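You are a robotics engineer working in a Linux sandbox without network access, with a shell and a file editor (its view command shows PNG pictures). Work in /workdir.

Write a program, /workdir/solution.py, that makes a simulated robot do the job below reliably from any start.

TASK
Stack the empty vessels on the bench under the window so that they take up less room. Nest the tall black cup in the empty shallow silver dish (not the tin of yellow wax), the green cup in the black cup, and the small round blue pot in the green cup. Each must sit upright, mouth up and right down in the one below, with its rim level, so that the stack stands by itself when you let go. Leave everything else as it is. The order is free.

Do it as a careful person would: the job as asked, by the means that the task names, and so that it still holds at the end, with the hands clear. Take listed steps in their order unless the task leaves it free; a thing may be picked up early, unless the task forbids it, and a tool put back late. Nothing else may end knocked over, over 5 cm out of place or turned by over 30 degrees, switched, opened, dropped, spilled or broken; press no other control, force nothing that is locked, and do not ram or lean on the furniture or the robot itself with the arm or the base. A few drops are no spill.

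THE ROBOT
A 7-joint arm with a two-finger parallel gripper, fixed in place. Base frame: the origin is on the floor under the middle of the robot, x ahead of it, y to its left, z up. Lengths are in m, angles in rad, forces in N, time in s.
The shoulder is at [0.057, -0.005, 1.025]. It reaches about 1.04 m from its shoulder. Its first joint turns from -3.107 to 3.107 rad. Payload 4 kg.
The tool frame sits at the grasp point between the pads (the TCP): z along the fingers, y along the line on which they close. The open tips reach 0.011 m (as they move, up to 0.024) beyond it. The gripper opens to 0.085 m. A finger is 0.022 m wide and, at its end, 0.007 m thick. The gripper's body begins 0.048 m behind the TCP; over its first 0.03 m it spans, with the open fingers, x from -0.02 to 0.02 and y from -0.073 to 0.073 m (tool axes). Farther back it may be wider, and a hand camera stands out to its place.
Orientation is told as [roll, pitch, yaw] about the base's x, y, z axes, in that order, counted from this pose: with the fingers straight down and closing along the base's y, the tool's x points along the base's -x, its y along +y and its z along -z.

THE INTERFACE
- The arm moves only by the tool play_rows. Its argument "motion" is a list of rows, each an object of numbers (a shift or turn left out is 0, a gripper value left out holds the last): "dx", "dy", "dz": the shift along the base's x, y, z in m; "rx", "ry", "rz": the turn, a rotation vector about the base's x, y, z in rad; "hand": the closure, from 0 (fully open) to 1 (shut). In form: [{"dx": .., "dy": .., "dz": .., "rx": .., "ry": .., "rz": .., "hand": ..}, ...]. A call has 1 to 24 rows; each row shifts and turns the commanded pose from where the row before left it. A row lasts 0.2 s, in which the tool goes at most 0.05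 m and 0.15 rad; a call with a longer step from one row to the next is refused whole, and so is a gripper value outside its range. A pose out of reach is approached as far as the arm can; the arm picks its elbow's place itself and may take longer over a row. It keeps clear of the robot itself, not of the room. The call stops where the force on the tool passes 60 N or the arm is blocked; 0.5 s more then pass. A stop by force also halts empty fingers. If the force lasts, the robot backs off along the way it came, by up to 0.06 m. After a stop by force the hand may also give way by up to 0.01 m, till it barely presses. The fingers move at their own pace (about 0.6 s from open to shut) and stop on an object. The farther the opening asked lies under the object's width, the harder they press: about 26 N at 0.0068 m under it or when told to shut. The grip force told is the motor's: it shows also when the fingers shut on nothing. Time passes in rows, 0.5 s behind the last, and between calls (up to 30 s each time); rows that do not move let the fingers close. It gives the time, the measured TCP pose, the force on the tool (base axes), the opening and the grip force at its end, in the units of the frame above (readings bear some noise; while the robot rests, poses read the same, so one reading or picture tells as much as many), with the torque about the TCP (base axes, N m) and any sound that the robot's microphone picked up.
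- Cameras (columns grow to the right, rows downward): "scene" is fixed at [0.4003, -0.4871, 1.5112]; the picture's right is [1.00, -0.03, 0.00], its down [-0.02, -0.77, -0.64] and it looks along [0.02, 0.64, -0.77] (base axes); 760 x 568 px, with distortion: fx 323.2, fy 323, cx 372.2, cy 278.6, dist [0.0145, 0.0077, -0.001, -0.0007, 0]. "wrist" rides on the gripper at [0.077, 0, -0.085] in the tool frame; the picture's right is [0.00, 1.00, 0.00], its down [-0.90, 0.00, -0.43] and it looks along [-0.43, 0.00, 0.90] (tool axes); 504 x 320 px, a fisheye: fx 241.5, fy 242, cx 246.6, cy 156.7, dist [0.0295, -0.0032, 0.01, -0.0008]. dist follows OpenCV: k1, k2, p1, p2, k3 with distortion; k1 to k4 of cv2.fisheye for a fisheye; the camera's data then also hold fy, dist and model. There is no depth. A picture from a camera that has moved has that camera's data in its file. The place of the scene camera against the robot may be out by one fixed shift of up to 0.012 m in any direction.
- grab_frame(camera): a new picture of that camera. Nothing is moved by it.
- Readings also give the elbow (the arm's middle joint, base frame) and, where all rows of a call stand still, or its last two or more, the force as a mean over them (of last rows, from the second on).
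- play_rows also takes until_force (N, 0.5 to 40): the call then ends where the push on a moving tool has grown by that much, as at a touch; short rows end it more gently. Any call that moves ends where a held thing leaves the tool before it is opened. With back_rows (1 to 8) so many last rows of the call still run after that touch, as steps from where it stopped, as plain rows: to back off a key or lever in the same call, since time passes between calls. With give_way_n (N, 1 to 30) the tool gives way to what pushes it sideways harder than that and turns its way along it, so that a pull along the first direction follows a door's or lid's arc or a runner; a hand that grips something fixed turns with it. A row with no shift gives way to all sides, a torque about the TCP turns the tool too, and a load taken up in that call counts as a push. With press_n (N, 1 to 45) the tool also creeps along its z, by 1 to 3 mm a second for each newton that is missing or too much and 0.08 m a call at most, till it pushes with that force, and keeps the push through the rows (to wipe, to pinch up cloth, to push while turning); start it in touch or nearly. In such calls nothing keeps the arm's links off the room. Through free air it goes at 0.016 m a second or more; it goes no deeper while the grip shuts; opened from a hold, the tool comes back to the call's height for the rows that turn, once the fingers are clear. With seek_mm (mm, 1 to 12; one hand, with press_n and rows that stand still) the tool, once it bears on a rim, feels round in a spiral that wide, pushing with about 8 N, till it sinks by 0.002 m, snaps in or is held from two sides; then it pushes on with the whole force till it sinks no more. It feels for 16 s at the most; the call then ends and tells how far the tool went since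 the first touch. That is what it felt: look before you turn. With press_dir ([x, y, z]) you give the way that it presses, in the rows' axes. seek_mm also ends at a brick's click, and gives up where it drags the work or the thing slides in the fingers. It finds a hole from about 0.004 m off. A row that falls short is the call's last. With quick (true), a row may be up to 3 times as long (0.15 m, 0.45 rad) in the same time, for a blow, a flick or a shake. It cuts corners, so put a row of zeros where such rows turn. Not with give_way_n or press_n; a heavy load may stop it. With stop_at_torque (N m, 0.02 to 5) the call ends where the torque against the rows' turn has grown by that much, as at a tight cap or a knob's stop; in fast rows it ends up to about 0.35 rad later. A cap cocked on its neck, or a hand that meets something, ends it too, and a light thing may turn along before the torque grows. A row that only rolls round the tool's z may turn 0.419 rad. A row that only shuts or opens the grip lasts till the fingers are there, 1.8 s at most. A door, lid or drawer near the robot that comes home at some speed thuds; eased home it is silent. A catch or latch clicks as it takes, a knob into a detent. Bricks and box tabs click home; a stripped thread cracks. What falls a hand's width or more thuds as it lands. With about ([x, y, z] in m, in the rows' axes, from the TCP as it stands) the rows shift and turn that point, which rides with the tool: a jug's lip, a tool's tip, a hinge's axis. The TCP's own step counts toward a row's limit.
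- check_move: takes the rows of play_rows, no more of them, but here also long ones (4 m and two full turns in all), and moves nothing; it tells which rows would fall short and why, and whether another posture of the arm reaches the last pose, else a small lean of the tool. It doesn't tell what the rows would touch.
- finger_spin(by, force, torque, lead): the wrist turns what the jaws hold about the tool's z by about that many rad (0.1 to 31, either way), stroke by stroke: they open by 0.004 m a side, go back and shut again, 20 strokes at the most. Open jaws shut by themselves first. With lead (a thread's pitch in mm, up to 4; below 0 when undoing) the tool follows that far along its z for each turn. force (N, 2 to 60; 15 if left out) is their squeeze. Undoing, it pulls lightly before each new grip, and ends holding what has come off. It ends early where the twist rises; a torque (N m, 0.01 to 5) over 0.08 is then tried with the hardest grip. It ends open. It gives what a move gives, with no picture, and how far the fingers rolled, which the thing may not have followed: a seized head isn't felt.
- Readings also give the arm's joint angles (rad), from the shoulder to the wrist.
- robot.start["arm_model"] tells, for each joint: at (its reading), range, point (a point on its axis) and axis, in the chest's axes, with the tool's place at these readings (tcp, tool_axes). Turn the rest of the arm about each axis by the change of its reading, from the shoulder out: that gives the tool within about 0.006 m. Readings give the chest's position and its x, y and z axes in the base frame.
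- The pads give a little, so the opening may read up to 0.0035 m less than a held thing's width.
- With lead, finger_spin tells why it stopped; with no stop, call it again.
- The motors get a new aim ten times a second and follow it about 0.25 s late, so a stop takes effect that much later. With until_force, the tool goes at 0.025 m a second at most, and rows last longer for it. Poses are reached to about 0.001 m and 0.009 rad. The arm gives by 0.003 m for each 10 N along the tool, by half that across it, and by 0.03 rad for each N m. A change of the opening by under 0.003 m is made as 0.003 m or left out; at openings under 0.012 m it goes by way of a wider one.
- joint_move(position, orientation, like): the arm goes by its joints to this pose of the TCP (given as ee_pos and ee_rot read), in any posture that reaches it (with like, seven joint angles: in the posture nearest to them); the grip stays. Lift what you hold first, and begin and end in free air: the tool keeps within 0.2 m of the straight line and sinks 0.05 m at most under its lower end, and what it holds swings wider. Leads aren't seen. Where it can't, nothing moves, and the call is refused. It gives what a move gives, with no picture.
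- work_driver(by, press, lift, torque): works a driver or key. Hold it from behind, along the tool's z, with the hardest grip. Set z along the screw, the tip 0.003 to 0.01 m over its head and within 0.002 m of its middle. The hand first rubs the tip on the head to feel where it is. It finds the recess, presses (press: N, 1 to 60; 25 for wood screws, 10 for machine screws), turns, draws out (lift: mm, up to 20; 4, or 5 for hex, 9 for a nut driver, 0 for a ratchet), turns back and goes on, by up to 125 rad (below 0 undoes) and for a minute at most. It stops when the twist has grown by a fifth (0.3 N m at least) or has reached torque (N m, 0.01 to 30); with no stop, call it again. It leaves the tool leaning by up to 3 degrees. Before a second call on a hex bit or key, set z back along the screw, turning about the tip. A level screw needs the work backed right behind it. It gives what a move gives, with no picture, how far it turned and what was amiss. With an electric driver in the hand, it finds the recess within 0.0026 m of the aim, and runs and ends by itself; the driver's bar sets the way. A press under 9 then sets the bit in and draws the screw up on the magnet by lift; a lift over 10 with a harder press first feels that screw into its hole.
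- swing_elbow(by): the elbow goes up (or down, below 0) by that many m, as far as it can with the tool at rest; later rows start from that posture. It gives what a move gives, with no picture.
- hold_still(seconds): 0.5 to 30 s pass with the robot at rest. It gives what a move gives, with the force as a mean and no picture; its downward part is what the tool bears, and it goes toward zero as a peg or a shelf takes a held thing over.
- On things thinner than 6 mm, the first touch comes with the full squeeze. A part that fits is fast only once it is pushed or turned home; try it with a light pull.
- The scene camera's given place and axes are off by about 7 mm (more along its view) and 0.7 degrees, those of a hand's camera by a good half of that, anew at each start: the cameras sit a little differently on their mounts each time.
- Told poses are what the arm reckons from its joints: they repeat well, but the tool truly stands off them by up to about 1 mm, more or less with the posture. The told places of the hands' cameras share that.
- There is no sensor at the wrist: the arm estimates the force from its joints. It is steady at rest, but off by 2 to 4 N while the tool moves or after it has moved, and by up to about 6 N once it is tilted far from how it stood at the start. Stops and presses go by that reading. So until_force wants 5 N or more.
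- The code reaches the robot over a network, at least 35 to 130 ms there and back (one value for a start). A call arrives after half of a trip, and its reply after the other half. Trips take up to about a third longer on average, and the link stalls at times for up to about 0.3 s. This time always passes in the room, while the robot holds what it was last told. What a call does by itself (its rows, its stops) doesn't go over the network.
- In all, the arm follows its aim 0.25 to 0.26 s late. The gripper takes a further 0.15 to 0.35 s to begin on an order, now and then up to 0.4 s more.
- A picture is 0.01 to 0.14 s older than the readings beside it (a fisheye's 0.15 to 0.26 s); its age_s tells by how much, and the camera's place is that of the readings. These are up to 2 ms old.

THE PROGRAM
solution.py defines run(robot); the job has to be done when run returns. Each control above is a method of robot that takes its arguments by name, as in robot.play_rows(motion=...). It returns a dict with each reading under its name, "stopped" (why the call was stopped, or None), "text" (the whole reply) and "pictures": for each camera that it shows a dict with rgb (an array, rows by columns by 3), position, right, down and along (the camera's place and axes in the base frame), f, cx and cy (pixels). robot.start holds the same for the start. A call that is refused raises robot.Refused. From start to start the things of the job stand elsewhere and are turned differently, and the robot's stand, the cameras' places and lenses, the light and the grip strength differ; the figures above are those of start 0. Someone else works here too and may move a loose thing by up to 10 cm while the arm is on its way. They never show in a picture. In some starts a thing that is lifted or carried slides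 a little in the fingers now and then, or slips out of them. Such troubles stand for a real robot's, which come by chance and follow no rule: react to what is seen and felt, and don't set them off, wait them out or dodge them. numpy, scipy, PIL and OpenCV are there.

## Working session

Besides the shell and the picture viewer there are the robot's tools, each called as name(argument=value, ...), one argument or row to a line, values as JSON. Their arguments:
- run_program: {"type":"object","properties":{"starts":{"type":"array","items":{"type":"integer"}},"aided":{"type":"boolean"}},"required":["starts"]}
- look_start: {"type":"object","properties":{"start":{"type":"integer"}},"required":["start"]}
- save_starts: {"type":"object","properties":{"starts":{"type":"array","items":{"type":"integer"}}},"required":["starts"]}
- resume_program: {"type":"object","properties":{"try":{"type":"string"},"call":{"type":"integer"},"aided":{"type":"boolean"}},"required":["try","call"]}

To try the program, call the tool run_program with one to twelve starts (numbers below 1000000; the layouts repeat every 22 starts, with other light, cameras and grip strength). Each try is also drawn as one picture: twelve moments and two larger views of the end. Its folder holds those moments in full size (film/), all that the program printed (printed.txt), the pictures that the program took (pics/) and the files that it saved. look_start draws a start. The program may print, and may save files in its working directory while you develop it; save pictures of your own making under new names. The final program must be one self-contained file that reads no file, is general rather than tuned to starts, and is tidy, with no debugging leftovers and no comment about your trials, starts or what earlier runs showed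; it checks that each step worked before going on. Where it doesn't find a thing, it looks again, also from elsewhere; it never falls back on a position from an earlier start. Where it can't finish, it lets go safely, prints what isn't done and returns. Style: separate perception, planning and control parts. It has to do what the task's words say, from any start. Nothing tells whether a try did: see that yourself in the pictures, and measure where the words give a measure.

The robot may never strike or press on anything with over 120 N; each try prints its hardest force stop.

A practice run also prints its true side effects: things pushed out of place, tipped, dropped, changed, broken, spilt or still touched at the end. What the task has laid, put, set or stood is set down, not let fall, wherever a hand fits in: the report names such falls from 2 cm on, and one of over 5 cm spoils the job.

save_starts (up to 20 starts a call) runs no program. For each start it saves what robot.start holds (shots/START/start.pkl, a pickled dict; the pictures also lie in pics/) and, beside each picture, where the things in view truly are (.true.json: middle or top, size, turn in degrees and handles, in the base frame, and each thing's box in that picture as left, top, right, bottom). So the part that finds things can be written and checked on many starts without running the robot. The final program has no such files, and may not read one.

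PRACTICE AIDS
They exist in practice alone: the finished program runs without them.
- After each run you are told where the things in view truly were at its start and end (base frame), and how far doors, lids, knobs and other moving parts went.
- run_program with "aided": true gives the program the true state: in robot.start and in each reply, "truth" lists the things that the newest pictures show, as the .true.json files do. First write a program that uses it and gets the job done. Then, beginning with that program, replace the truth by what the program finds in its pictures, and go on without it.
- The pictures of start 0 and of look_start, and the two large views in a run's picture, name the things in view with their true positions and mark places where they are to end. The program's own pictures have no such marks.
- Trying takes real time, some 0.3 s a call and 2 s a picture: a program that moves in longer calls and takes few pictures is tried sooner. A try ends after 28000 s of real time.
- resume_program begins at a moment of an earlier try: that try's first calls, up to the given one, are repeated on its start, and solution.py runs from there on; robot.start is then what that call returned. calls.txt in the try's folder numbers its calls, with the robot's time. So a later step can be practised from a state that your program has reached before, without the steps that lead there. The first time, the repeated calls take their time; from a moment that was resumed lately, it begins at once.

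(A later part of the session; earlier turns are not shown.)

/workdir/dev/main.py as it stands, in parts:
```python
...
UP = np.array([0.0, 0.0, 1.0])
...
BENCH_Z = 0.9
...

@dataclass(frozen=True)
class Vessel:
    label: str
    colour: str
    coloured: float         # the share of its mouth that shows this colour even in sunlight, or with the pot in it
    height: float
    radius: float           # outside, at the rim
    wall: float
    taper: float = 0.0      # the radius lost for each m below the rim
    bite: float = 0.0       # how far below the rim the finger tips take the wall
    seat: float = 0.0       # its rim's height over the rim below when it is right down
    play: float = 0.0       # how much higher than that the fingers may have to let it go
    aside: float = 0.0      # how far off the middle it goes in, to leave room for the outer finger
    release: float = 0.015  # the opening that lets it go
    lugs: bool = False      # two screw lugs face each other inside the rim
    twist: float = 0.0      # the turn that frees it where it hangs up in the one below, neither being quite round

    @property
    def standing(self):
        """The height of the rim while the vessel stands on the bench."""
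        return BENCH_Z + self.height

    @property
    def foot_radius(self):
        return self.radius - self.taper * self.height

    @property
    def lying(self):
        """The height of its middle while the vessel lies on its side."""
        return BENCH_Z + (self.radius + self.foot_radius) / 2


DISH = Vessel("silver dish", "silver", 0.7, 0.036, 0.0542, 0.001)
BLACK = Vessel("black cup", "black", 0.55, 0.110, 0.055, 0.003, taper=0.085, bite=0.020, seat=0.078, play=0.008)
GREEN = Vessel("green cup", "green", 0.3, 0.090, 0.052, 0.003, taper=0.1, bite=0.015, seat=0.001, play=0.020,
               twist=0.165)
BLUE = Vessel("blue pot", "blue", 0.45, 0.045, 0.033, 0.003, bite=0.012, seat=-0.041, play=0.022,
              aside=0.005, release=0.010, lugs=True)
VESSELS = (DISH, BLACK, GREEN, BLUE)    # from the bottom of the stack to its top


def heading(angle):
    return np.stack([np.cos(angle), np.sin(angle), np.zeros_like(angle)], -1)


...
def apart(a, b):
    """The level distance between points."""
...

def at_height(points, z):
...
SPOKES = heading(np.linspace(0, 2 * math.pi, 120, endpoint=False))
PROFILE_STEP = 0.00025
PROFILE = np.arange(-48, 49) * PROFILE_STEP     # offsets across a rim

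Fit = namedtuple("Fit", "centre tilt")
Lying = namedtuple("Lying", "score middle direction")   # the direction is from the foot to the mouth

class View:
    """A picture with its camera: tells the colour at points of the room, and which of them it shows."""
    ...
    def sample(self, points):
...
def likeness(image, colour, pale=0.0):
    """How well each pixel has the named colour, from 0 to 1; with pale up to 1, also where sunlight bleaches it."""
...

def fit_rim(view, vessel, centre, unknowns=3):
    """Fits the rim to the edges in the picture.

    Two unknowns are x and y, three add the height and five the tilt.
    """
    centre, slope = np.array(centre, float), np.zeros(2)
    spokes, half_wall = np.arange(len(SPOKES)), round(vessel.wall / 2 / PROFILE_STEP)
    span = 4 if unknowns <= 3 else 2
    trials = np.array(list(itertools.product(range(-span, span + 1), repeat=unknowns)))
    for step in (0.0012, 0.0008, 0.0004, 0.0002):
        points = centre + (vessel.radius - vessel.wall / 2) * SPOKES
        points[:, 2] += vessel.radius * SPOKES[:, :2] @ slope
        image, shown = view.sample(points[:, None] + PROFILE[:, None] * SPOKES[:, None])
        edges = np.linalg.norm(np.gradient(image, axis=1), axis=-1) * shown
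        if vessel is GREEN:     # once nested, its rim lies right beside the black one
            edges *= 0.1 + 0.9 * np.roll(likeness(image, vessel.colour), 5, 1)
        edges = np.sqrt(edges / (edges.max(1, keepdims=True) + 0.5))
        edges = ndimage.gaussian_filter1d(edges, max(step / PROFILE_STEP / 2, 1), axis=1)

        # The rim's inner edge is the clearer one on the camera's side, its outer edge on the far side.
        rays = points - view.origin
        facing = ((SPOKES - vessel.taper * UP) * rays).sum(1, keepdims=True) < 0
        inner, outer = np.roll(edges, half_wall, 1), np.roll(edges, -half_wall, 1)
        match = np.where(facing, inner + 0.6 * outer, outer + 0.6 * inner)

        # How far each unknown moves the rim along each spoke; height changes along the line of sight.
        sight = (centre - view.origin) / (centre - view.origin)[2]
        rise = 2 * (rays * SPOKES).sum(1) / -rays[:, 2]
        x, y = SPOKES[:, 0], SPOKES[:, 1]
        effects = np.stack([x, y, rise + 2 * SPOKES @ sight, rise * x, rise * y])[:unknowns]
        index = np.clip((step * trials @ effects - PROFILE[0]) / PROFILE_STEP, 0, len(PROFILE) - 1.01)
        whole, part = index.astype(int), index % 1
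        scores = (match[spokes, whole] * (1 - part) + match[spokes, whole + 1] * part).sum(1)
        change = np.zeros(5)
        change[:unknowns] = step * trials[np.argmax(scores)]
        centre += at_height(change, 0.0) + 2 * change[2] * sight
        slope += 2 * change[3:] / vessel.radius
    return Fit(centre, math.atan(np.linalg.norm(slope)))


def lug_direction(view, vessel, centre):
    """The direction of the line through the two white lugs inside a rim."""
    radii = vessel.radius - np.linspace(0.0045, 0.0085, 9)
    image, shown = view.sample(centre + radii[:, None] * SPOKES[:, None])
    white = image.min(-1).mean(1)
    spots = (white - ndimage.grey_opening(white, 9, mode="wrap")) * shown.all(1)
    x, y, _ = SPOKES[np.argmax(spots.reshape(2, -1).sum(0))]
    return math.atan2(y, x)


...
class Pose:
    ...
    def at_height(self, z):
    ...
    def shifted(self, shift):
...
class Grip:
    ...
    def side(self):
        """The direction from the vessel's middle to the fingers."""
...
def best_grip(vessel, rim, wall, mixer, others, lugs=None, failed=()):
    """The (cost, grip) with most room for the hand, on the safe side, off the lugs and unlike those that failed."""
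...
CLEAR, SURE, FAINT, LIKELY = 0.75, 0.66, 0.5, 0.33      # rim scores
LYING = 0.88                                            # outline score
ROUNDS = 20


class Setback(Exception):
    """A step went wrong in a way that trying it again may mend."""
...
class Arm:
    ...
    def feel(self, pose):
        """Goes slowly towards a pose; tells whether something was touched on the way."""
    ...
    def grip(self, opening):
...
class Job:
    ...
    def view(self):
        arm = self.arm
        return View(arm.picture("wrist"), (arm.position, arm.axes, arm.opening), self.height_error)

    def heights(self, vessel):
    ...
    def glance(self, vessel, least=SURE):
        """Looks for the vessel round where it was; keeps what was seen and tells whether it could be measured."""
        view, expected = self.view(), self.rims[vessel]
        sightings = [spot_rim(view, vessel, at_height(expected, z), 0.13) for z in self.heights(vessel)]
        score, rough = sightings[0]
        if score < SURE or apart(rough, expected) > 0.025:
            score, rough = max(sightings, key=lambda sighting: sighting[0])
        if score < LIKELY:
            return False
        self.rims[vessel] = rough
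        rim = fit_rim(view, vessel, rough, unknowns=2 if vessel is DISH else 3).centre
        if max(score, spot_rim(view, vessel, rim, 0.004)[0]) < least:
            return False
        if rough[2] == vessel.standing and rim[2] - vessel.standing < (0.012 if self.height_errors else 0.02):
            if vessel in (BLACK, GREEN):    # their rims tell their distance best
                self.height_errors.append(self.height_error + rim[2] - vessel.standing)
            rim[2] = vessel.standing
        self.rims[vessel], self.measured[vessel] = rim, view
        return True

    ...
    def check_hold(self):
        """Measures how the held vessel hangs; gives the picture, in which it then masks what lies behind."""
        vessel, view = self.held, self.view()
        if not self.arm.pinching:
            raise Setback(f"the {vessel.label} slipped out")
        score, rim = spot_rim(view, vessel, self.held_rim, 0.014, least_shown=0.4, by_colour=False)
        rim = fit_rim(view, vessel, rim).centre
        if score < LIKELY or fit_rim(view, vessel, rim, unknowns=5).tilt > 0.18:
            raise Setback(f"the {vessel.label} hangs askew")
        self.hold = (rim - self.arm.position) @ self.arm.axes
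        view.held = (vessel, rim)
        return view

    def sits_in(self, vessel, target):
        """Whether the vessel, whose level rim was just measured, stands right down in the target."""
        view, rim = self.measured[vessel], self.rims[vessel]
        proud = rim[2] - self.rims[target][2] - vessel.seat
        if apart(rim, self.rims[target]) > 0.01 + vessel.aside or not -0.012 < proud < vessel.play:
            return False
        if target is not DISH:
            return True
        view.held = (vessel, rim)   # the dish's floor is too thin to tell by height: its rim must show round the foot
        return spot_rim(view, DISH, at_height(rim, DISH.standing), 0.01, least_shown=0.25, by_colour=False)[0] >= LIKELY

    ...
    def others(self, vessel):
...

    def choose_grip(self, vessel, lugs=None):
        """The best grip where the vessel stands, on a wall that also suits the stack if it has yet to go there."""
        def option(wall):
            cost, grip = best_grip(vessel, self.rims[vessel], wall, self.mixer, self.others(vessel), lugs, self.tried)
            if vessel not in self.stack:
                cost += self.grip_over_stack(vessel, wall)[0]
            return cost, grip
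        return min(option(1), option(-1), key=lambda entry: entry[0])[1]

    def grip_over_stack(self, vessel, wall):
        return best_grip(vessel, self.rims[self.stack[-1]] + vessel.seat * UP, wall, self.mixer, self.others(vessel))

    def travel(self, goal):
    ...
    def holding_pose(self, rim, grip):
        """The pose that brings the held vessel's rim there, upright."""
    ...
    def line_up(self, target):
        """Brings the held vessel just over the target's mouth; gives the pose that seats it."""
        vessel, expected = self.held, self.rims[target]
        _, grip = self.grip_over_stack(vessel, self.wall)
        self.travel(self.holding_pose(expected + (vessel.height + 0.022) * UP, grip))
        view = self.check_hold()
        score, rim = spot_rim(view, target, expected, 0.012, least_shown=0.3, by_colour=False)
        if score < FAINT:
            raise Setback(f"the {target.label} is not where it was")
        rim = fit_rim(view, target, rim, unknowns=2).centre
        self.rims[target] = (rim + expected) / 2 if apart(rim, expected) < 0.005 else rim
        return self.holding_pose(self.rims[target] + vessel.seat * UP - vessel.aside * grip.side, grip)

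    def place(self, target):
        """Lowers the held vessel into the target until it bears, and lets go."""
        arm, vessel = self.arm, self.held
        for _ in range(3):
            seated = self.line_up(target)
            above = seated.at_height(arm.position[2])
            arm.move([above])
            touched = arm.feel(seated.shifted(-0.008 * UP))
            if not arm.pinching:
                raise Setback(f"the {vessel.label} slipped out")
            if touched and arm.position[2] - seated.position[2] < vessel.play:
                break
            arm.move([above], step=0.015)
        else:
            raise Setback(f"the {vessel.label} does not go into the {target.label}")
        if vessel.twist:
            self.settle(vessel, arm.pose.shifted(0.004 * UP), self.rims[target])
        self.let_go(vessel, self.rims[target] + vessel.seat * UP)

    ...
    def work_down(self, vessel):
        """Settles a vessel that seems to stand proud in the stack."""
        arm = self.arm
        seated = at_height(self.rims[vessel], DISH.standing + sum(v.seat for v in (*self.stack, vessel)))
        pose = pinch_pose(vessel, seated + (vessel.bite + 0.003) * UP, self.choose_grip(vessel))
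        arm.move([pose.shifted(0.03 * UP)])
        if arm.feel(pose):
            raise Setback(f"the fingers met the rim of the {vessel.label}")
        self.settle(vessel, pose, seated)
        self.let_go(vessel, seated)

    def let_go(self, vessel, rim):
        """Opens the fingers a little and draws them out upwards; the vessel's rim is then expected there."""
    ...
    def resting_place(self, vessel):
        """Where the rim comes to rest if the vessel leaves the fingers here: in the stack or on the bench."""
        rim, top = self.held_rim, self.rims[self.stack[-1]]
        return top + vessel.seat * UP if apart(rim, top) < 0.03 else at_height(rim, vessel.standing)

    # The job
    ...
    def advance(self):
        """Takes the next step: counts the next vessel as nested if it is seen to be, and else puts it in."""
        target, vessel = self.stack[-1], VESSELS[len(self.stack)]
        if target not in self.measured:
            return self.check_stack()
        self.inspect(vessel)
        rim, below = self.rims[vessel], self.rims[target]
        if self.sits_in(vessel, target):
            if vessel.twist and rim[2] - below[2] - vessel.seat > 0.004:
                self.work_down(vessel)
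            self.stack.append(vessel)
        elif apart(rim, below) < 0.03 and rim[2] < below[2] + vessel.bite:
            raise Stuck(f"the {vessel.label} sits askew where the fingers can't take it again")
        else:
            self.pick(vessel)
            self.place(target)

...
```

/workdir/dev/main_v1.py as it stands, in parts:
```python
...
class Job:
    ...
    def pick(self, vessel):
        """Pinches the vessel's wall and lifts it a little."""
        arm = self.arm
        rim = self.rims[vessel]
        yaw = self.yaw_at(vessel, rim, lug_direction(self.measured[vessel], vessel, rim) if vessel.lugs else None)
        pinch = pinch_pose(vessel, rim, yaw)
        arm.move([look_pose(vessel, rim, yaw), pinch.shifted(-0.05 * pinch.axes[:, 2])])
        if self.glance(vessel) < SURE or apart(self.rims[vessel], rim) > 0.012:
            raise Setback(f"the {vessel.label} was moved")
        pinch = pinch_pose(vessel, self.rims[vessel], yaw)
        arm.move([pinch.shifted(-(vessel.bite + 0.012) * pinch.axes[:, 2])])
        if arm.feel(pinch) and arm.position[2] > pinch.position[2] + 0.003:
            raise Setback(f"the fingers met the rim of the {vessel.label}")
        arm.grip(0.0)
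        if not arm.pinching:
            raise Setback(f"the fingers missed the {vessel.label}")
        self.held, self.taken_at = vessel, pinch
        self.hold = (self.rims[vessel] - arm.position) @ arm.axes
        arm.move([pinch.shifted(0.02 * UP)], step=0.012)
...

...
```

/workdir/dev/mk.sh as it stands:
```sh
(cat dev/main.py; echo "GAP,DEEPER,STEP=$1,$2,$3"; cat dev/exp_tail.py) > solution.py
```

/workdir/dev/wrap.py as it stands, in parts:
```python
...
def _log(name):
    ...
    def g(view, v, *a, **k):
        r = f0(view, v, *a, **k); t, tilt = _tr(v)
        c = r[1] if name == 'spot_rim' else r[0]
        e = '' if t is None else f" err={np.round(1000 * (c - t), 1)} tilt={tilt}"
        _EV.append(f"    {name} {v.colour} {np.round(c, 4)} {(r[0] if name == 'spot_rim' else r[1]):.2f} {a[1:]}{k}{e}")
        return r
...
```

View /workdir/pics/b.png

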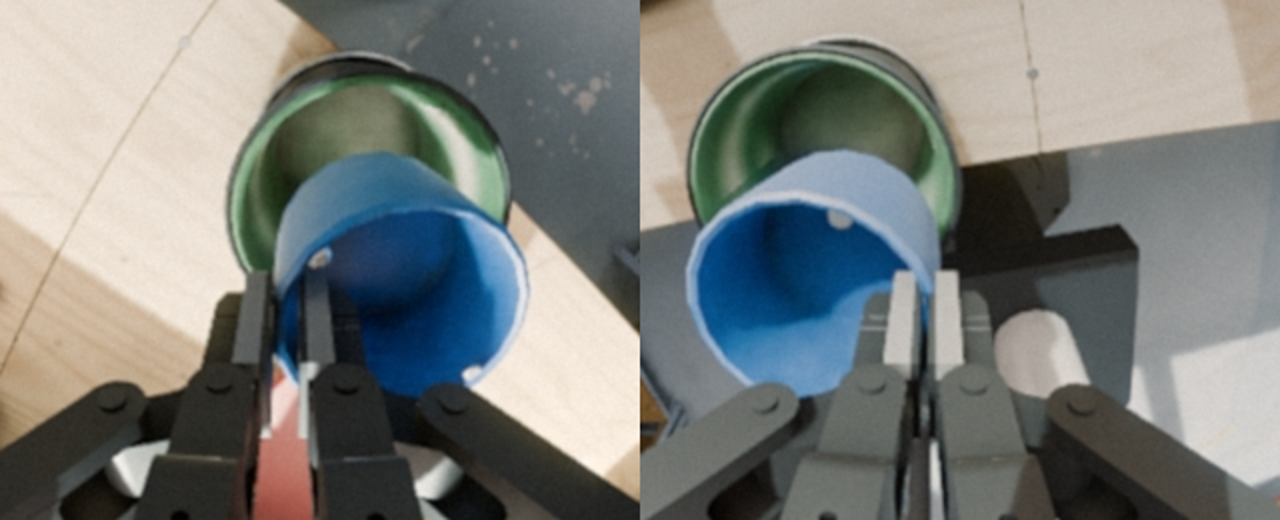

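```bash
cd /workdir && python - <<'EOF'
s = open('dev/main.py').read()
def sub(a, b):
    global s
    assert s.count(a) == 1, a
    s = s.replace(a, b)
def between(a, b, new):
    global s
    i = s.index(a); j = s.index(b, i)
    s = s[:i] + new + s[j:]
between("@dataclass(frozen=True)\nclass Vessel:", "def heading(", '''@dataclass(frozen=True)
class Vessel:
    label: str
    colour: str
    coloured: float         # the share of its mouth that shows this colour even in sunlight, or with the pot in it
    height: float
    radius: float           # outside, at the rim
    wall: float
    taper: float = 0.0      # the radius lost for each m below the rim
    bite: float = 0.0       # how far below the rim the finger tips take the wall
    seat: float = 0.0       # the height of its foot over the bench when it is right down in the stack
    play: float = 0.0       # how much higher than that the fingers may have to let it go
    aside: float = 0.0      # how far off the middle it goes in, to leave room for the outer finger
    release: float = 0.015  # the opening that lets it go
    lugs: bool = False      # two screw lugs face each other inside the rim
    twist: float = 0.0      # the turn that frees it where it hangs up in the one below, neither being quite round

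    @property
    def foot_radius(self):
        return self.radius - self.taper * self.height

    @property
    def standing(self):
        """The height of its rim while it stands on the bench."""
        return BENCH_Z + self.height

    @property
    def nested(self):
        """The height of its rim in the stack."""
        return self.standing + self.seat

    @property
    def lying(self):
        """The height of its middle while it lies on its side."""
        return BENCH_Z + (self.radius + self.foot_radius) / 2


DISH = Vessel("silver dish", "silver", coloured=0.7, height=0.036, radius=0.0542, wall=0.001)
BLACK = Vessel("black cup", "black", coloured=0.55, height=0.110, radius=0.055, wall=0.003, taper=0.085,
               bite=0.020, seat=0.004, play=0.010)
GREEN = Vessel("green cup", "green", coloured=0.3, height=0.090, radius=0.052, wall=0.003, taper=0.1,
               bite=0.015, seat=0.024, play=0.022, twist=0.165)
BLUE = Vessel("blue pot", "blue", coloured=0.45, height=0.045, radius=0.033, wall=0.003,
              bite=0.012, seat=0.0285, play=0.022, aside=0.005, release=0.010, lugs=True)
VESSELS = (DISH, BLACK, GREEN, BLUE)    # from the bottom of the stack to its top


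''')
sub('Fit = namedtuple("Fit", "centre tilt")\n', '')
between("def fit_rim(", "def lug_direction(", '''def fit_rim(view, vessel, centre, unknowns=3):
    """The centre of the level rim that best fits the edges in the picture; the unknowns are x, y and the height."""
    centre = np.array(centre, float)
    spokes, half_wall = np.arange(len(SPOKES)), round(vessel.wall / 2 / PROFILE_STEP)
    trials = np.array(list(itertools.product(range(-4, 5), repeat=unknowns)))
    for step in (0.0012, 0.0008, 0.0004, 0.0002):
        points = centre + (vessel.radius - vessel.wall / 2) * SPOKES
        image, shown = view.sample(points[:, None] + PROFILE[:, None] * SPOKES[:, None])
        edges = np.linalg.norm(np.gradient(image, axis=1), axis=-1) * shown
        if vessel is GREEN:     # once nested, its rim lies right beside the black one
            edges *= 0.1 + 0.9 * np.roll(likeness(image, vessel.colour), 5, 1)
        edges = np.sqrt(edges / (edges.max(1, keepdims=True) + 0.5))
        edges = ndimage.gaussian_filter1d(edges, max(step / PROFILE_STEP / 2, 1), axis=1)

        # The rim's inner edge is the clearer one on the camera's side, its outer edge on the far side.
        rays = points - view.origin
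        facing = ((SPOKES - vessel.taper * UP) * rays).sum(1, keepdims=True) < 0
        inner, outer = np.roll(edges, half_wall, 1), np.roll(edges, -half_wall, 1)
        match = np.where(facing, inner + 0.6 * outer, outer + 0.6 * inner)

        # How each unknown moves the centre, and with it the rim along each spoke; height is along the line of sight.
        moves = np.array([(1, 0, 0), (0, 1, 0), 2 * (centre - view.origin) / (centre - view.origin)[2]])[:unknowns]
        effects = moves @ SPOKES.T - np.outer(moves[:, 2], (rays * SPOKES).sum(1) / rays[:, 2])
        index = np.clip((step * trials @ effects - PROFILE[0]) / PROFILE_STEP, 0, len(PROFILE) - 1.01)
        whole, part = index.astype(int), index % 1
        scores = (match[spokes, whole] * (1 - part) + match[spokes, whole + 1] * part).sum(1)
        centre += step * trials[np.argmax(scores)] @ moves
    return centre


''')
sub("unknowns=2 if vessel is DISH else 3).centre", "unknowns=2 if vessel is DISH else 3)")
sub('''        rim = fit_rim(view, vessel, rim).centre
        if score < LIKELY or fit_rim(view, vessel, rim, unknowns=5).tilt > 0.18:
            raise Setback(f"the {vessel.label} hangs askew")
''', '''        if score < FAINT:
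            raise Setback(f"the {vessel.label} hangs askew")
        rim = fit_rim(view, vessel, rim)
''')
sub('''        proud = rim[2] - self.rims[target][2] - vessel.seat
        if apart(rim, self.rims[target]) > 0.01 + vessel.aside or not -0.012 < proud < vessel.play:
''', '''        if apart(rim, self.rims[target]) > WITHIN or not -0.012 < rim[2] - vessel.nested < vessel.play:
''')
sub('''        return best_grip(vessel, self.rims[self.stack[-1]] + vessel.seat * UP, wall, self.mixer, self.others(vessel))
''', '''        return best_grip(vessel, self.place_in_stack(vessel), wall, self.mixer, self.others(vessel))
''')
sub('''    def choose_grip(self''', '''    def place_in_stack(self, vessel):
        """Where the vessel's rim belongs."""
        return at_height(self.rims[self.stack[-1]], vessel.nested)

    def choose_grip(self''')
sub("vessel, expected = self.held, self.rims[target]\n", "vessel, expected = self.held, at_height(self.rims[target], target.nested)\n")
sub("rim = fit_rim(view, target, rim, unknowns=2).centre", "rim = fit_rim(view, target, rim, unknowns=2)")
sub("self.holding_pose(self.rims[target] + vessel.seat * UP - vessel.aside * grip.side, grip)", "self.holding_pose(self.place_in_stack(vessel) - vessel.aside * grip.side, grip)")
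sub("arm.feel(seated.shifted(-0.008 * UP))", "arm.feel(seated.shifted(-0.015 * UP))")
sub("self.let_go(vessel, self.rims[target] + vessel.seat * UP)", "self.let_go(vessel, self.place_in_stack(vessel))")
sub('''        arm = self.arm
        seated = at_height(self.rims[vessel], DISH.standing + sum(v.seat for v in (*self.stack, vessel)))
''', '''        arm, seated = self.arm, at_height(self.rims[vessel], vessel.nested)
''')
sub("seated + (vessel.bite + 0.003) * UP", "seated + (vessel.bite + 0.004) * UP")
sub('''        rim, top = self.held_rim, self.rims[self.stack[-1]]
        return top + vessel.seat * UP if apart(rim, top) < 0.03 else at_height(rim, vessel.standing)
''', '''        rim, nested = self.held_rim, self.place_in_stack(vessel)
        return nested if apart(rim, nested) < WITHIN else at_height(rim, vessel.standing)
''')
sub('''        rim, below = self.rims[vessel], self.rims[target]
''', '''        rim = self.rims[vessel]
''')
sub("if vessel.twist and rim[2] - below[2] - vessel.seat > 0.004:", "if vessel.twist and rim[2] > vessel.nested + 0.004:")
sub("elif apart(rim, below) < 0.03 and rim[2] < below[2] + vessel.bite:", "elif apart(rim, self.rims[target]) < WITHIN and rim[2] < target.nested + vessel.bite:")
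sub('''ROUNDS = 20
''', '''WITHIN = 0.03           # rims that are seen closer together than this are one over the other
ROUNDS = 20
''')
open('dev/main.py', 'w').write(s)
w = open('dev/wrap.py').read()
w = w.replace("c = r[1] if name == 'spot_rim' else r[0]", "c = r[1] if name == 'spot_rim' else r").replace("(r[0] if name == 'spot_rim' else r[1])", "(r[0] if name == 'spot_rim' else 0)")
open('dev/wrap.py', 'w').write(w)
EOF
python - <<'EOF'
import sys, pickle, importlib.util, numpy as np
sys.path.insert(0,'/workdir/dev')
import main as N
sp=importlib.util.spec_from_file_location('m0','/tmp/m0.py'); O=importlib.util.module_from_spec(sp); sys.modules['m0']=O; sp.loader.exec_module(O)
p=pickle.load(open('/workdir/runs/028_start73/log.pkl','rb'))
p=[x for x in p if x['tag'].startswith('glance')][1]
for M in (O,N):
    v=M.View(p['pic'],(p['p'],M.Rotation.from_euler('xyz',p['rot']).as_matrix()@M.FINGERS_DOWN,p['gap']))
    print(M.fit_rim(v,M.BLACK,[0.379,0.402,1.01]), M.fit_rim(v,M.BLACK,[0.379,0.402,1.01],2))
EOF
grep -h "settle \['green\|^let_go \['b" /workdir/runs/0[23]*/events.txt | wc -l; grep -n "seat" dev/main.py | cut -c1-140
```

```text
Fit(centre=array([0.37717931, 0.39863176, 1.0068    ]), tilt=0.0) Fit(centre=array([0.3778, 0.398 , 1.01  ]), tilt=0.0)
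[0.37717931 0.39863176 1.0068    ] [0.3778 0.398  1.01  ]
19
35:    seat: float = 0.0       # the height of its foot over the bench when it is right down in the stack
54:        return self.standing + self.seat
64:               bite=0.020, seat=0.004, play=0.010)
66:               bite=0.015, seat=0.024, play=0.022, twist=0.165)
68:              bite=0.012, seat=0.0285, play=0.022, aside=0.005, release=0.010, lugs=True)
811:        """Brings the held vessel just over the target's mouth; gives the pose that seats it."""
827:            seated = self.line_up(target)
828:            above = seated.at_height(arm.position[2])
830:            touched = arm.feel(seated.shifted(-0.015 * UP))
833:            if touched and arm.position[2] - seated.position[2] < vessel.play:
856:        arm, seated = self.arm, at_height(self.rims[vessel], vessel.nested)
857:        pose = pinch_pose(vessel, seated + (vessel.bite + 0.004) * UP, self.choose_grip(vessel))
861:        self.settle(vessel, pose, seated)
862:        self.let_go(vessel, seated)
```

```bash
cd /workdir && wc -l dev/main.py dev/wrap.py && sed -n 1,420p dev/main.py
```

```text
  976 dev/main.py
   62 dev/wrap.py
 1038 total
"""Nest the black cup in the silver dish, the green cup in the black cup and the blue pot in the green cup.

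Each vessel is found by its round rim and its colour, pinched by the wall, lowered into the one below
until the arm feels it arrive, let go, and then looked at again to see that it sits there.
Lengths are in m and angles in rad, in the robot's base frame unless tool axes are named.
"""
import itertools
import math
from collections import namedtuple
from dataclasses import dataclass, replace

import cv2
import numpy as np
from scipy import ndimage
from scipy.optimize import minimize
from scipy.signal import fftconvolve
from scipy.spatial.transform import Rotation

UP = np.array([0.0, 0.0, 1.0])
SHOULDER = np.array([0.057, -0.005, 1.025])
BENCH_Z = 0.9
FINGER_TIP = 0.024      # how far the nearly shut fingers reach beyond the TCP


@dataclass(frozen=True)
class Vessel:
    label: str
    colour: str
    coloured: float         # the share of its mouth that shows this colour even in sunlight, or with the pot in it
    height: float
    radius: float           # outside, at the rim
    wall: float
    taper: float = 0.0      # the radius lost for each m below the rim
    bite: float = 0.0       # how far below the rim the finger tips take the wall
    seat: float = 0.0       # the height of its foot over the bench when it is right down in the stack
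    play: float = 0.0       # how much higher than that the fingers may have to let it go
    aside: float = 0.0      # how far off the middle it goes in, to leave room for the outer finger
    release: float = 0.015  # the opening that lets it go
    lugs: bool = False      # two screw lugs face each other inside the rim
    twist: float = 0.0      # the turn that frees it where it hangs up in the one below, neither being quite round

    @property
    def foot_radius(self):
        return self.radius - self.taper * self.height

    @property
    def standing(self):
        """The height of its rim while it stands on the bench."""
        return BENCH_Z + self.height

    @property
    def nested(self):
        """The height of its rim in the stack."""
        return self.standing + self.seat

    @property
    def lying(self):
        """The height of its middle while it lies on its side."""
        return BENCH_Z + (self.radius + self.foot_radius) / 2


DISH = Vessel("silver dish", "silver", coloured=0.7, height=0.036, radius=0.0542, wall=0.001)
BLACK = Vessel("black cup", "black", coloured=0.55, height=0.110, radius=0.055, wall=0.003, taper=0.085,
               bite=0.020, seat=0.004, play=0.010)
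GREEN = Vessel("green cup", "green", coloured=0.3, height=0.090, radius=0.052, wall=0.003, taper=0.1,
               bite=0.015, seat=0.024, play=0.022, twist=0.165)
BLUE = Vessel("blue pot", "blue", coloured=0.45, height=0.045, radius=0.033, wall=0.003,
              bite=0.012, seat=0.0285, play=0.022, aside=0.005, release=0.010, lugs=True)
VESSELS = (DISH, BLACK, GREEN, BLUE)    # from the bottom of the stack to its top


def heading(angle):
    return np.stack([np.cos(angle), np.sin(angle), np.zeros_like(angle)], -1)


def bearing(point):
    """The direction of a point as seen from the shoulder."""
    return math.atan2(point[1] - SHOULDER[1], point[0] - SHOULDER[0])


def apart(a, b):
    """The level distance between points."""
    return np.linalg.norm(np.asarray(a)[..., :2] - np.asarray(b)[..., :2], axis=-1)


def at_height(points, z):
    points = np.asarray(points)[..., :2]
    return np.concatenate([points, np.full(points.shape[:-1] + (1,), z)], -1)


def ramp(value, zero, one):
    return np.clip((value - zero) / (one - zero), 0.0, 1.0)


# ------------------------------------------------------------------------------------------ perception

CELL = 0.002                                    # of the level maps on which rims are searched
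AREA = ((-0.15, -0.75), (0.95, 0.85))           # the corners of what the arm can reach
SPOKES = heading(np.linspace(0, 2 * math.pi, 120, endpoint=False))
PROFILE_STEP = 0.00025
PROFILE = np.arange(-48, 49) * PROFILE_STEP     # offsets across a rim

Lying = namedtuple("Lying", "score middle direction")   # the direction is from the foot to the mouth


class View:
    """A picture with its camera: tells the colour at points of the room, and which of them it shows."""

    def __init__(self, picture, hand=None, height_error=0.0):
        self.rgb = cv2.GaussianBlur(np.asarray(picture["rgb"], np.float32), (0, 0), 0.7)
        self.origin = np.array(picture["position"], float) - height_error * UP
        u, _, v = np.linalg.svd(np.array([picture[k] for k in ("right", "down", "along")], float))
        self.axes = u @ v
        self.focal = np.array([picture["f"], picture.get("fy", picture["f"])])
        self.middle = np.array([picture["cx"], picture["cy"]])
        self.dist = np.array(picture.get("dist", [0.0] * 5), float)
        self.fisheye = picture.get("model") == "fisheye"
        self.hand = hand    # (TCP, tool axes, opening) if the fingers are in the picture
        self.held = None    # (vessel, rim centre) if they hold one

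    def sample(self, points):
        pixels, shown = self._project(points)
        rows, columns = self.rgb.shape[:2]
        shown &= (pixels > 1).all(-1) & (pixels < [columns - 2, rows - 2]).all(-1)
        if self.hand:
            shown &= ~self._behind_fingers(points - self.origin)
        if self.held:
            shown &= ~self._behind_held(points - self.origin)
        return cv2.remap(self.rgb, pixels.astype(np.float32), None, cv2.INTER_LINEAR), shown

    def _project(self, points):
        x, y, z = np.moveaxis((points - self.origin) @ self.axes.T, -1, 0)
        across = np.hypot(x, y) + 1e-9
        angle, k = np.arctan2(across, z), self.dist
        if self.fisheye:
            gain = angle * np.polyval([k[3], k[2], k[1], k[0], 1], angle ** 2) / across
            u, v = x * gain, y * gain
        else:
            a, b = x / np.maximum(z, 1e-3), y / np.maximum(z, 1e-3)
            square = a * a + b * b
            gain = np.polyval([k[4], k[1], k[0], 1], square)
            u = a * gain + 2 * k[2] * a * b + k[3] * (square + 2 * a * a)
            v = b * gain + 2 * k[3] * a * b + k[2] * (square + 2 * b * b)
        return np.stack([u, v], -1) * self.focal + self.middle, angle < 1.08

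    def _behind_fingers(self, rays):
        """Tests the rays against the outline of the fingers and their links, on the plane of their sides."""
        tcp, axes, opening = self.hand
        eye, rays = (self.origin - tcp) @ axes, rays @ axes
        length = (0.011 - eye[0]) / np.minimum(rays[..., 0], -1e-6)
        y = np.abs(eye[1] + length * rays[..., 1]) - opening / 2
        z = eye[2] + length * rays[..., 2]
        fingers = (z < 0.029) & (y > -0.006) & (y < 0.020)
        links = (z < -0.014) & (y < 0.027 - 0.6 * z)
        return fingers | links

    def _behind_held(self, rays):
        vessel, rim = self.held
        hidden = np.zeros(rays.shape[:-1], bool)
        for depth in np.linspace(0, vessel.height, 6):
            crossing = self.origin + rays * (rim[2] - depth - self.origin[2]) / rays[..., 2:]
            hidden |= apart(crossing, rim) < vessel.radius - vessel.taper * depth + 0.003
        return hidden


def likeness(image, colour, pale=0.0):
    """How well each pixel has the named colour, from 0 to 1; with pale up to 1, also where sunlight bleaches it."""
    r, g, b = np.moveaxis(image, -1, 0)
    level = image.max(-1) + 20
    if colour == "red":
        return ramp((r - g) / level, 0.1, 0.18) * ramp((g - b) / np.maximum(r - g, 1), 0.6, 0.35)
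    green = ramp((g - np.maximum(r, b) - 4) / level + 0.06 * pale, 0.02, 0.1)
    if colour == "green":
        return green
    blue = ramp((b - g) / level + 0.05 * pale, 0.08, 0.18) * ramp((b - r) / level + 0.05 * pale, 0.2, 0.35)
    if colour == "blue":
        return blue
    plain, warmth = (1 - green) * (1 - blue), (r - b) / level
    if colour == "black":
        dark = np.maximum(ramp(level, 130, 85) * ramp(warmth, 0.4, 0.25), ramp(level, 80, 60))
        return plain * np.maximum(dark, pale * ramp(level, 250, 200) * ramp(warmth, 0.26, 0.12))
    return plain * ramp(level, 75, 105) * ramp(warmth, 0.14, 0.06)


def level_grid(low, high, cell=CELL):
    return np.stack(np.meshgrid(np.arange(low[0], high[0], cell), np.arange(low[1], high[1], cell)), -1)


def rim_map(view, vessel, grid, z, least_shown=0.8, by_colour=True):
    """Scores each cell, up to 1, as the centre of the vessel's rim at the height z.

    The score is the share of the rim along which edges run with it, lowered where the mouth has another
    colour and where less than least_shown of the rim is in view.
    """
    image, shown = view.sample(at_height(grid, z))
    shown = ndimage.binary_erosion(shown).astype(np.float32)
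    gx, gy = (cv2.Sobel(image, cv2.CV_32F, *order, scale=1 / 8) for order in ((1, 0), (0, 1)))
    xx, yy, xy = (cv2.GaussianBlur(g.mean(-1) * shown, (0, 0), 0.7) for g in (gx * gx, gy * gy, gx * gy))
    weight = shown / (xx + yy + 4.0)

    size = int(vessel.radius / CELL) + 4
    x, y = np.meshgrid(*[np.arange(-size, size + 1) * CELL] * 2)
    radius, angle = np.hypot(x, y), np.arctan2(y, x)
    ring = np.exp(-0.5 * ((radius - vessel.radius + vessel.wall / 2) / 0.0015) ** 2)
    ring /= ring.sum()
    score = (fftconvolve((xx - yy) * weight, ring * np.cos(2 * angle), "same")
             + fftconvolve(2 * xy * weight, ring * np.sin(2 * angle), "same"))
    score /= np.maximum(fftconvolve(shown, ring, "same"), least_shown)
    if by_colour:
        mouth = (radius < 0.9 * vessel.radius).astype(np.float32)
        coloured = fftconvolve(likeness(image, vessel.colour) * shown, mouth, "same")
        score *= ramp(coloured / np.maximum(fftconvolve(shown, mouth, "same"), 10) / vessel.coloured, 0.35, 1.0)
    return score


def peak(scores, grid, z):
    cell = np.unravel_index(np.argmax(scores), scores.shape)
    return float(scores[cell]), at_height(grid[cell], z)


def spot_rim(view, vessel, near, within, **options):
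    """The best (score, centre) for a rim at the height of a point and within a distance of it."""
    margin = within + vessel.radius + 0.012
    grid = level_grid(near[:2] - margin, near[:2] + margin)
    scores = rim_map(view, vessel, grid, near[2], **options)
    return peak(np.where(apart(grid, near) <= within, scores, -1.0), grid, near[2])


def best_rims(views, hints, grid, worth, least):
    """The best rim over a least score for each vessel; hints, by vessel and height, weigh in."""
    best = {}
    for view, ((vessel, z), hint) in itertools.product(views, hints.items()):
        scores = rim_map(view, vessel, grid, z) * worth
        rating, rim = peak(np.where(scores > least, scores + 0.4 * hint, 0), grid, z)
        if rating > best.get(vessel, (0,))[0]:
            best[vessel] = rating, rim
    return {vessel: rim for vessel, (_, rim) in best.items()}


def fit_rim(view, vessel, centre, unknowns=3):
    """The centre of the level rim that best fits the edges in the picture; the unknowns are x, y and the height."""
    centre = np.array(centre, float)
    spokes, half_wall = np.arange(len(SPOKES)), round(vessel.wall / 2 / PROFILE_STEP)
    trials = np.array(list(itertools.product(range(-4, 5), repeat=unknowns)))
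    for step in (0.0012, 0.0008, 0.0004, 0.0002):
        points = centre + (vessel.radius - vessel.wall / 2) * SPOKES
        image, shown = view.sample(points[:, None] + PROFILE[:, None] * SPOKES[:, None])
        edges = np.linalg.norm(np.gradient(image, axis=1), axis=-1) * shown
        if vessel is GREEN:     # once nested, its rim lies right beside the black one
            edges *= 0.1 + 0.9 * np.roll(likeness(image, vessel.colour), 5, 1)
        edges = np.sqrt(edges / (edges.max(1, keepdims=True) + 0.5))
        edges = ndimage.gaussian_filter1d(edges, max(step / PROFILE_STEP / 2, 1), axis=1)

        # The rim's inner edge is the clearer one on the camera's side, its outer edge on the far side.
        rays = points - view.origin
        facing = ((SPOKES - vessel.taper * UP) * rays).sum(1, keepdims=True) < 0
        inner, outer = np.roll(edges, half_wall, 1), np.roll(edges, -half_wall, 1)
        match = np.where(facing, inner + 0.6 * outer, outer + 0.6 * inner)

        # How each unknown moves the centre, and with it the rim along each spoke; height is along the line of sight.
        moves = np.array([(1, 0, 0), (0, 1, 0), 2 * (centre - view.origin) / (centre - view.origin)[2]])[:unknowns]
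        effects = moves @ SPOKES.T - np.outer(moves[:, 2], (rays * SPOKES).sum(1) / rays[:, 2])
        index = np.clip((step * trials @ effects - PROFILE[0]) / PROFILE_STEP, 0, len(PROFILE) - 1.01)
        whole, part = index.astype(int), index % 1
        scores = (match[spokes, whole] * (1 - part) + match[spokes, whole + 1] * part).sum(1)
        centre += step * trials[np.argmax(scores)] @ moves
    return centre


def lug_direction(view, vessel, centre):
    """The direction of the line through the two white lugs inside a rim."""
    radii = vessel.radius - np.linspace(0.0045, 0.0085, 9)
    image, shown = view.sample(centre + radii[:, None] * SPOKES[:, None])
    white = image.min(-1).mean(1)
    spots = (white - ndimage.grey_opening(white, 9, mode="wrap")) * shown.all(1)
    x, y, _ = SPOKES[np.argmax(spots.reshape(2, -1).sum(0))]
    return math.atan2(y, x)


def outline_on_side(vessel, middle, direction, eye):
    """Points round both ends of a vessel that lies on its side, cast from the eye onto the level of its middle."""
    along, across = heading(direction), heading(direction + math.pi / 2)
    axis, normal = along + vessel.taper * UP, UP - vessel.taper * along
    circle = SPOKES[::5, :1] * across + SPOKES[::5, 1:2] * normal
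    rays = middle - eye + np.vstack([vessel.height / 2 * axis + vessel.radius * circle,
                                     -vessel.height / 2 * axis + vessel.foot_radius * circle])
    return (eye + rays * (middle[2] - eye[2]) / rays[:, 2:])[:, :2]


def fit_outline(view, vessel, cells):
    """Fits the outline of the lying vessel to a patch of cells; the score is the share that both have in common."""
    patch = cv2.convexHull(cells.astype(np.float32))

    def misfit(place):
        points = outline_on_side(vessel, at_height(place, vessel.lying), 10 * place[2], view.origin)
        outline = cv2.convexHull(points.astype(np.float32))
        shared = cv2.intersectConvexConvex(1000 * patch, 1000 * outline)[0] / 1e6
        return 1 - shared / (cv2.contourArea(patch) + cv2.contourArea(outline) - shared)

    simplex = np.vstack([np.zeros(3), np.diag([0.005, 0.005, 0.02])])
    guesses = [np.append(cells.mean(0), direction / 10) for direction in np.arange(8) * math.pi / 4]
    fit = min((minimize(misfit, guess, method="Nelder-Mead", options={"initial_simplex": guess + simplex})
               for guess in guesses), key=lambda result: result.fun)
    return Lying(1 - fit.fun, at_height(fit.x, vessel.lying), 10 * fit.x[2])


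def spot_lying(views, vessel, near, within):
    """The patch of the vessel's colour near a point that best has its outline as it lies on its side."""
    grid, fits = level_grid(near - within, near + within), [Lying(0.0, None, None)]
    for view, pale in itertools.product(views, (0.0, 0.5, 1.0)):
        image, shown = view.sample(at_height(grid, vessel.lying))
        coloured = (likeness(image, vessel.colour, pale) > 0.4) & shown
        labels, _ = ndimage.label(ndimage.binary_opening(coloured, iterations=3))
        sizes = np.bincount(labels.ravel()) * CELL ** 2 / (2 * vessel.radius * vessel.height)
        fits += [fit_outline(view, vessel, grid[labels == i]) for i in np.flatnonzero((sizes > 0.7) & (sizes < 2.5))]
    return max(fits, key=lambda fit: fit.score)


class MixerMap:
    """Where the mixer's red base plate lies. Its column, paddle, head and handle all stand over it."""

    CELL, PLATE_Z, INSET = 0.01, BENCH_Z + 0.02, 0.045

    def __init__(self):
        self.grid = level_grid(*AREA, self.CELL)
        self.red, self.seen = np.zeros((2,) + self.grid.shape[:2])
        self.outside = np.ones(self.grid.shape[:2])

    def add(self, view):
        image, shown = view.sample(at_height(self.grid, self.PLATE_Z))
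        self.red += likeness(image, "red") * shown
        self.seen += shown
        red = ndimage.binary_opening(self.red > 0.3 * self.seen, np.ones((4, 4)))
        labels, count = ndimage.label(red)
        plate = np.zeros(red.shape, np.uint8)
        for label in range(1, count + 1):
            cells = np.argwhere(labels == label)[:, ::-1]
            if len(cells) * self.CELL ** 2 > 0.008:
                cv2.fillConvexPoly(plate, cv2.convexHull(cells.astype(np.int32)), 1)
        if plate.any():
            self.outside = self.CELL * (ndimage.distance_transform_edt(1 - plate)
                                        - ndimage.distance_transform_edt(plate))

    def distance(self, points):
        """The level distance of points from the mixer's tall parts."""
        cells = (points[:, :2] - AREA[0]) / self.CELL
        return ndimage.map_coordinates(self.outside, cells.T[::-1], order=1, mode="nearest") + self.INSET


# -------------------------------------------------------------------------------------------- planning

FINGERS_DOWN = np.diag([-1.0, 1.0, -1.0])
RING, RING_Z = 0.31, 1.22       # the arc round the shoulder, clear of the bench's things, for looking round
BEARINGS = (-0.9, 1.5)          # that arc's ends
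CLUTTER_Z = BENCH_Z + 0.02      # the top of the flat things that lie about
WRIST_REACH = 0.72              # from the shoulder to the last of the hand's spheres
WRIST_ANGLES = np.linspace(-2.8, -0.5, 24)      # of the last joint; they keep the camera away from the mixer
SAFE_SIDE = -1.2                # a vessel that slips falls towards the fingers: this way, from straight out,
                                # lies the free bench rather than its edge or the stack
HAND_SPHERES = np.array([       # x, y, z in tool axes, and radius: fingers, links, body, cameras, wrist
    (0, 0.022, 0.008, 0.015), (0, -0.022, 0.008, 0.015), (0, 0.04, -0.04, 0.03), (0, -0.04, -0.04, 0.03),
    (0, 0, -0.09, 0.05), (0.077, 0, -0.095, 0.03), (0.06, 0, -0.2, 0.05), (0, 0, -0.305, 0.05)])


@dataclass(frozen=True)
class Pose:
    """The tool pointing down, turned by yaw, and leaning about its x as a tapered wall does."""
    position: np.ndarray
    yaw: float
    lean: float = 0.0

    @property
    def axes(self):
        return Rotation.from_euler("xyz", [-self.lean, 0, self.yaw]).as_matrix() @ FINGERS_DOWN

    def at_height(self, z):
        return replace(self, position=at_height(self.position, z))

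    def shifted(self, shift):
        return replace(self, position=self.position + shift)

    def turned(self, angle, about):
        """Turned about the upright line through a point."""
        lever = Rotation.from_rotvec(angle * UP).apply(self.position - about)
        return replace(self, position=about + lever, yaw=self.yaw + angle)


@dataclass(frozen=True)
class Grip:
    """The tool's yaw, and which of the two walls on the fingers' line they take: +1 or -1 along the tool's y."""
    yaw: float
    wall: int

    @property
    def side(self):
        """The direction from the vessel's middle to the fingers."""
        return self.wall * heading(self.yaw + math.pi / 2)


def yaw_for(point, wrist_angle):
    return bearing(point) + wrist_angle + math.pi


def ring_pose(direction, z=RING_Z, wrist_angle=-math.pi / 2):
    position = at_height(SHOULDER, z) + RING * heading(direction)
    return Pose(position, yaw_for(position, wrist_angle))


def pinch_pose(vessel, rim, grip):
    """The pose with one finger on either side of the wall of a vessel whose rim's centre is given."""
    pose = Pose(rim, grip.yaw, grip.wall * vessel.taper)
    radius = vessel.radius - vessel.wall - vessel.taper * vessel.bite
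    return pose.shifted(radius * grip.side - vessel.bite * UP - FINGER_TIP * pose.axes[:, 2])


def look_pose(vessel, rim, grip):
    """A pose over the pinch from which the hand's camera shows the whole rim."""
    return pinch_pose(vessel, rim, grip).at_height(max(rim[2] + 0.11, BENCH_Z + 0.18))
```

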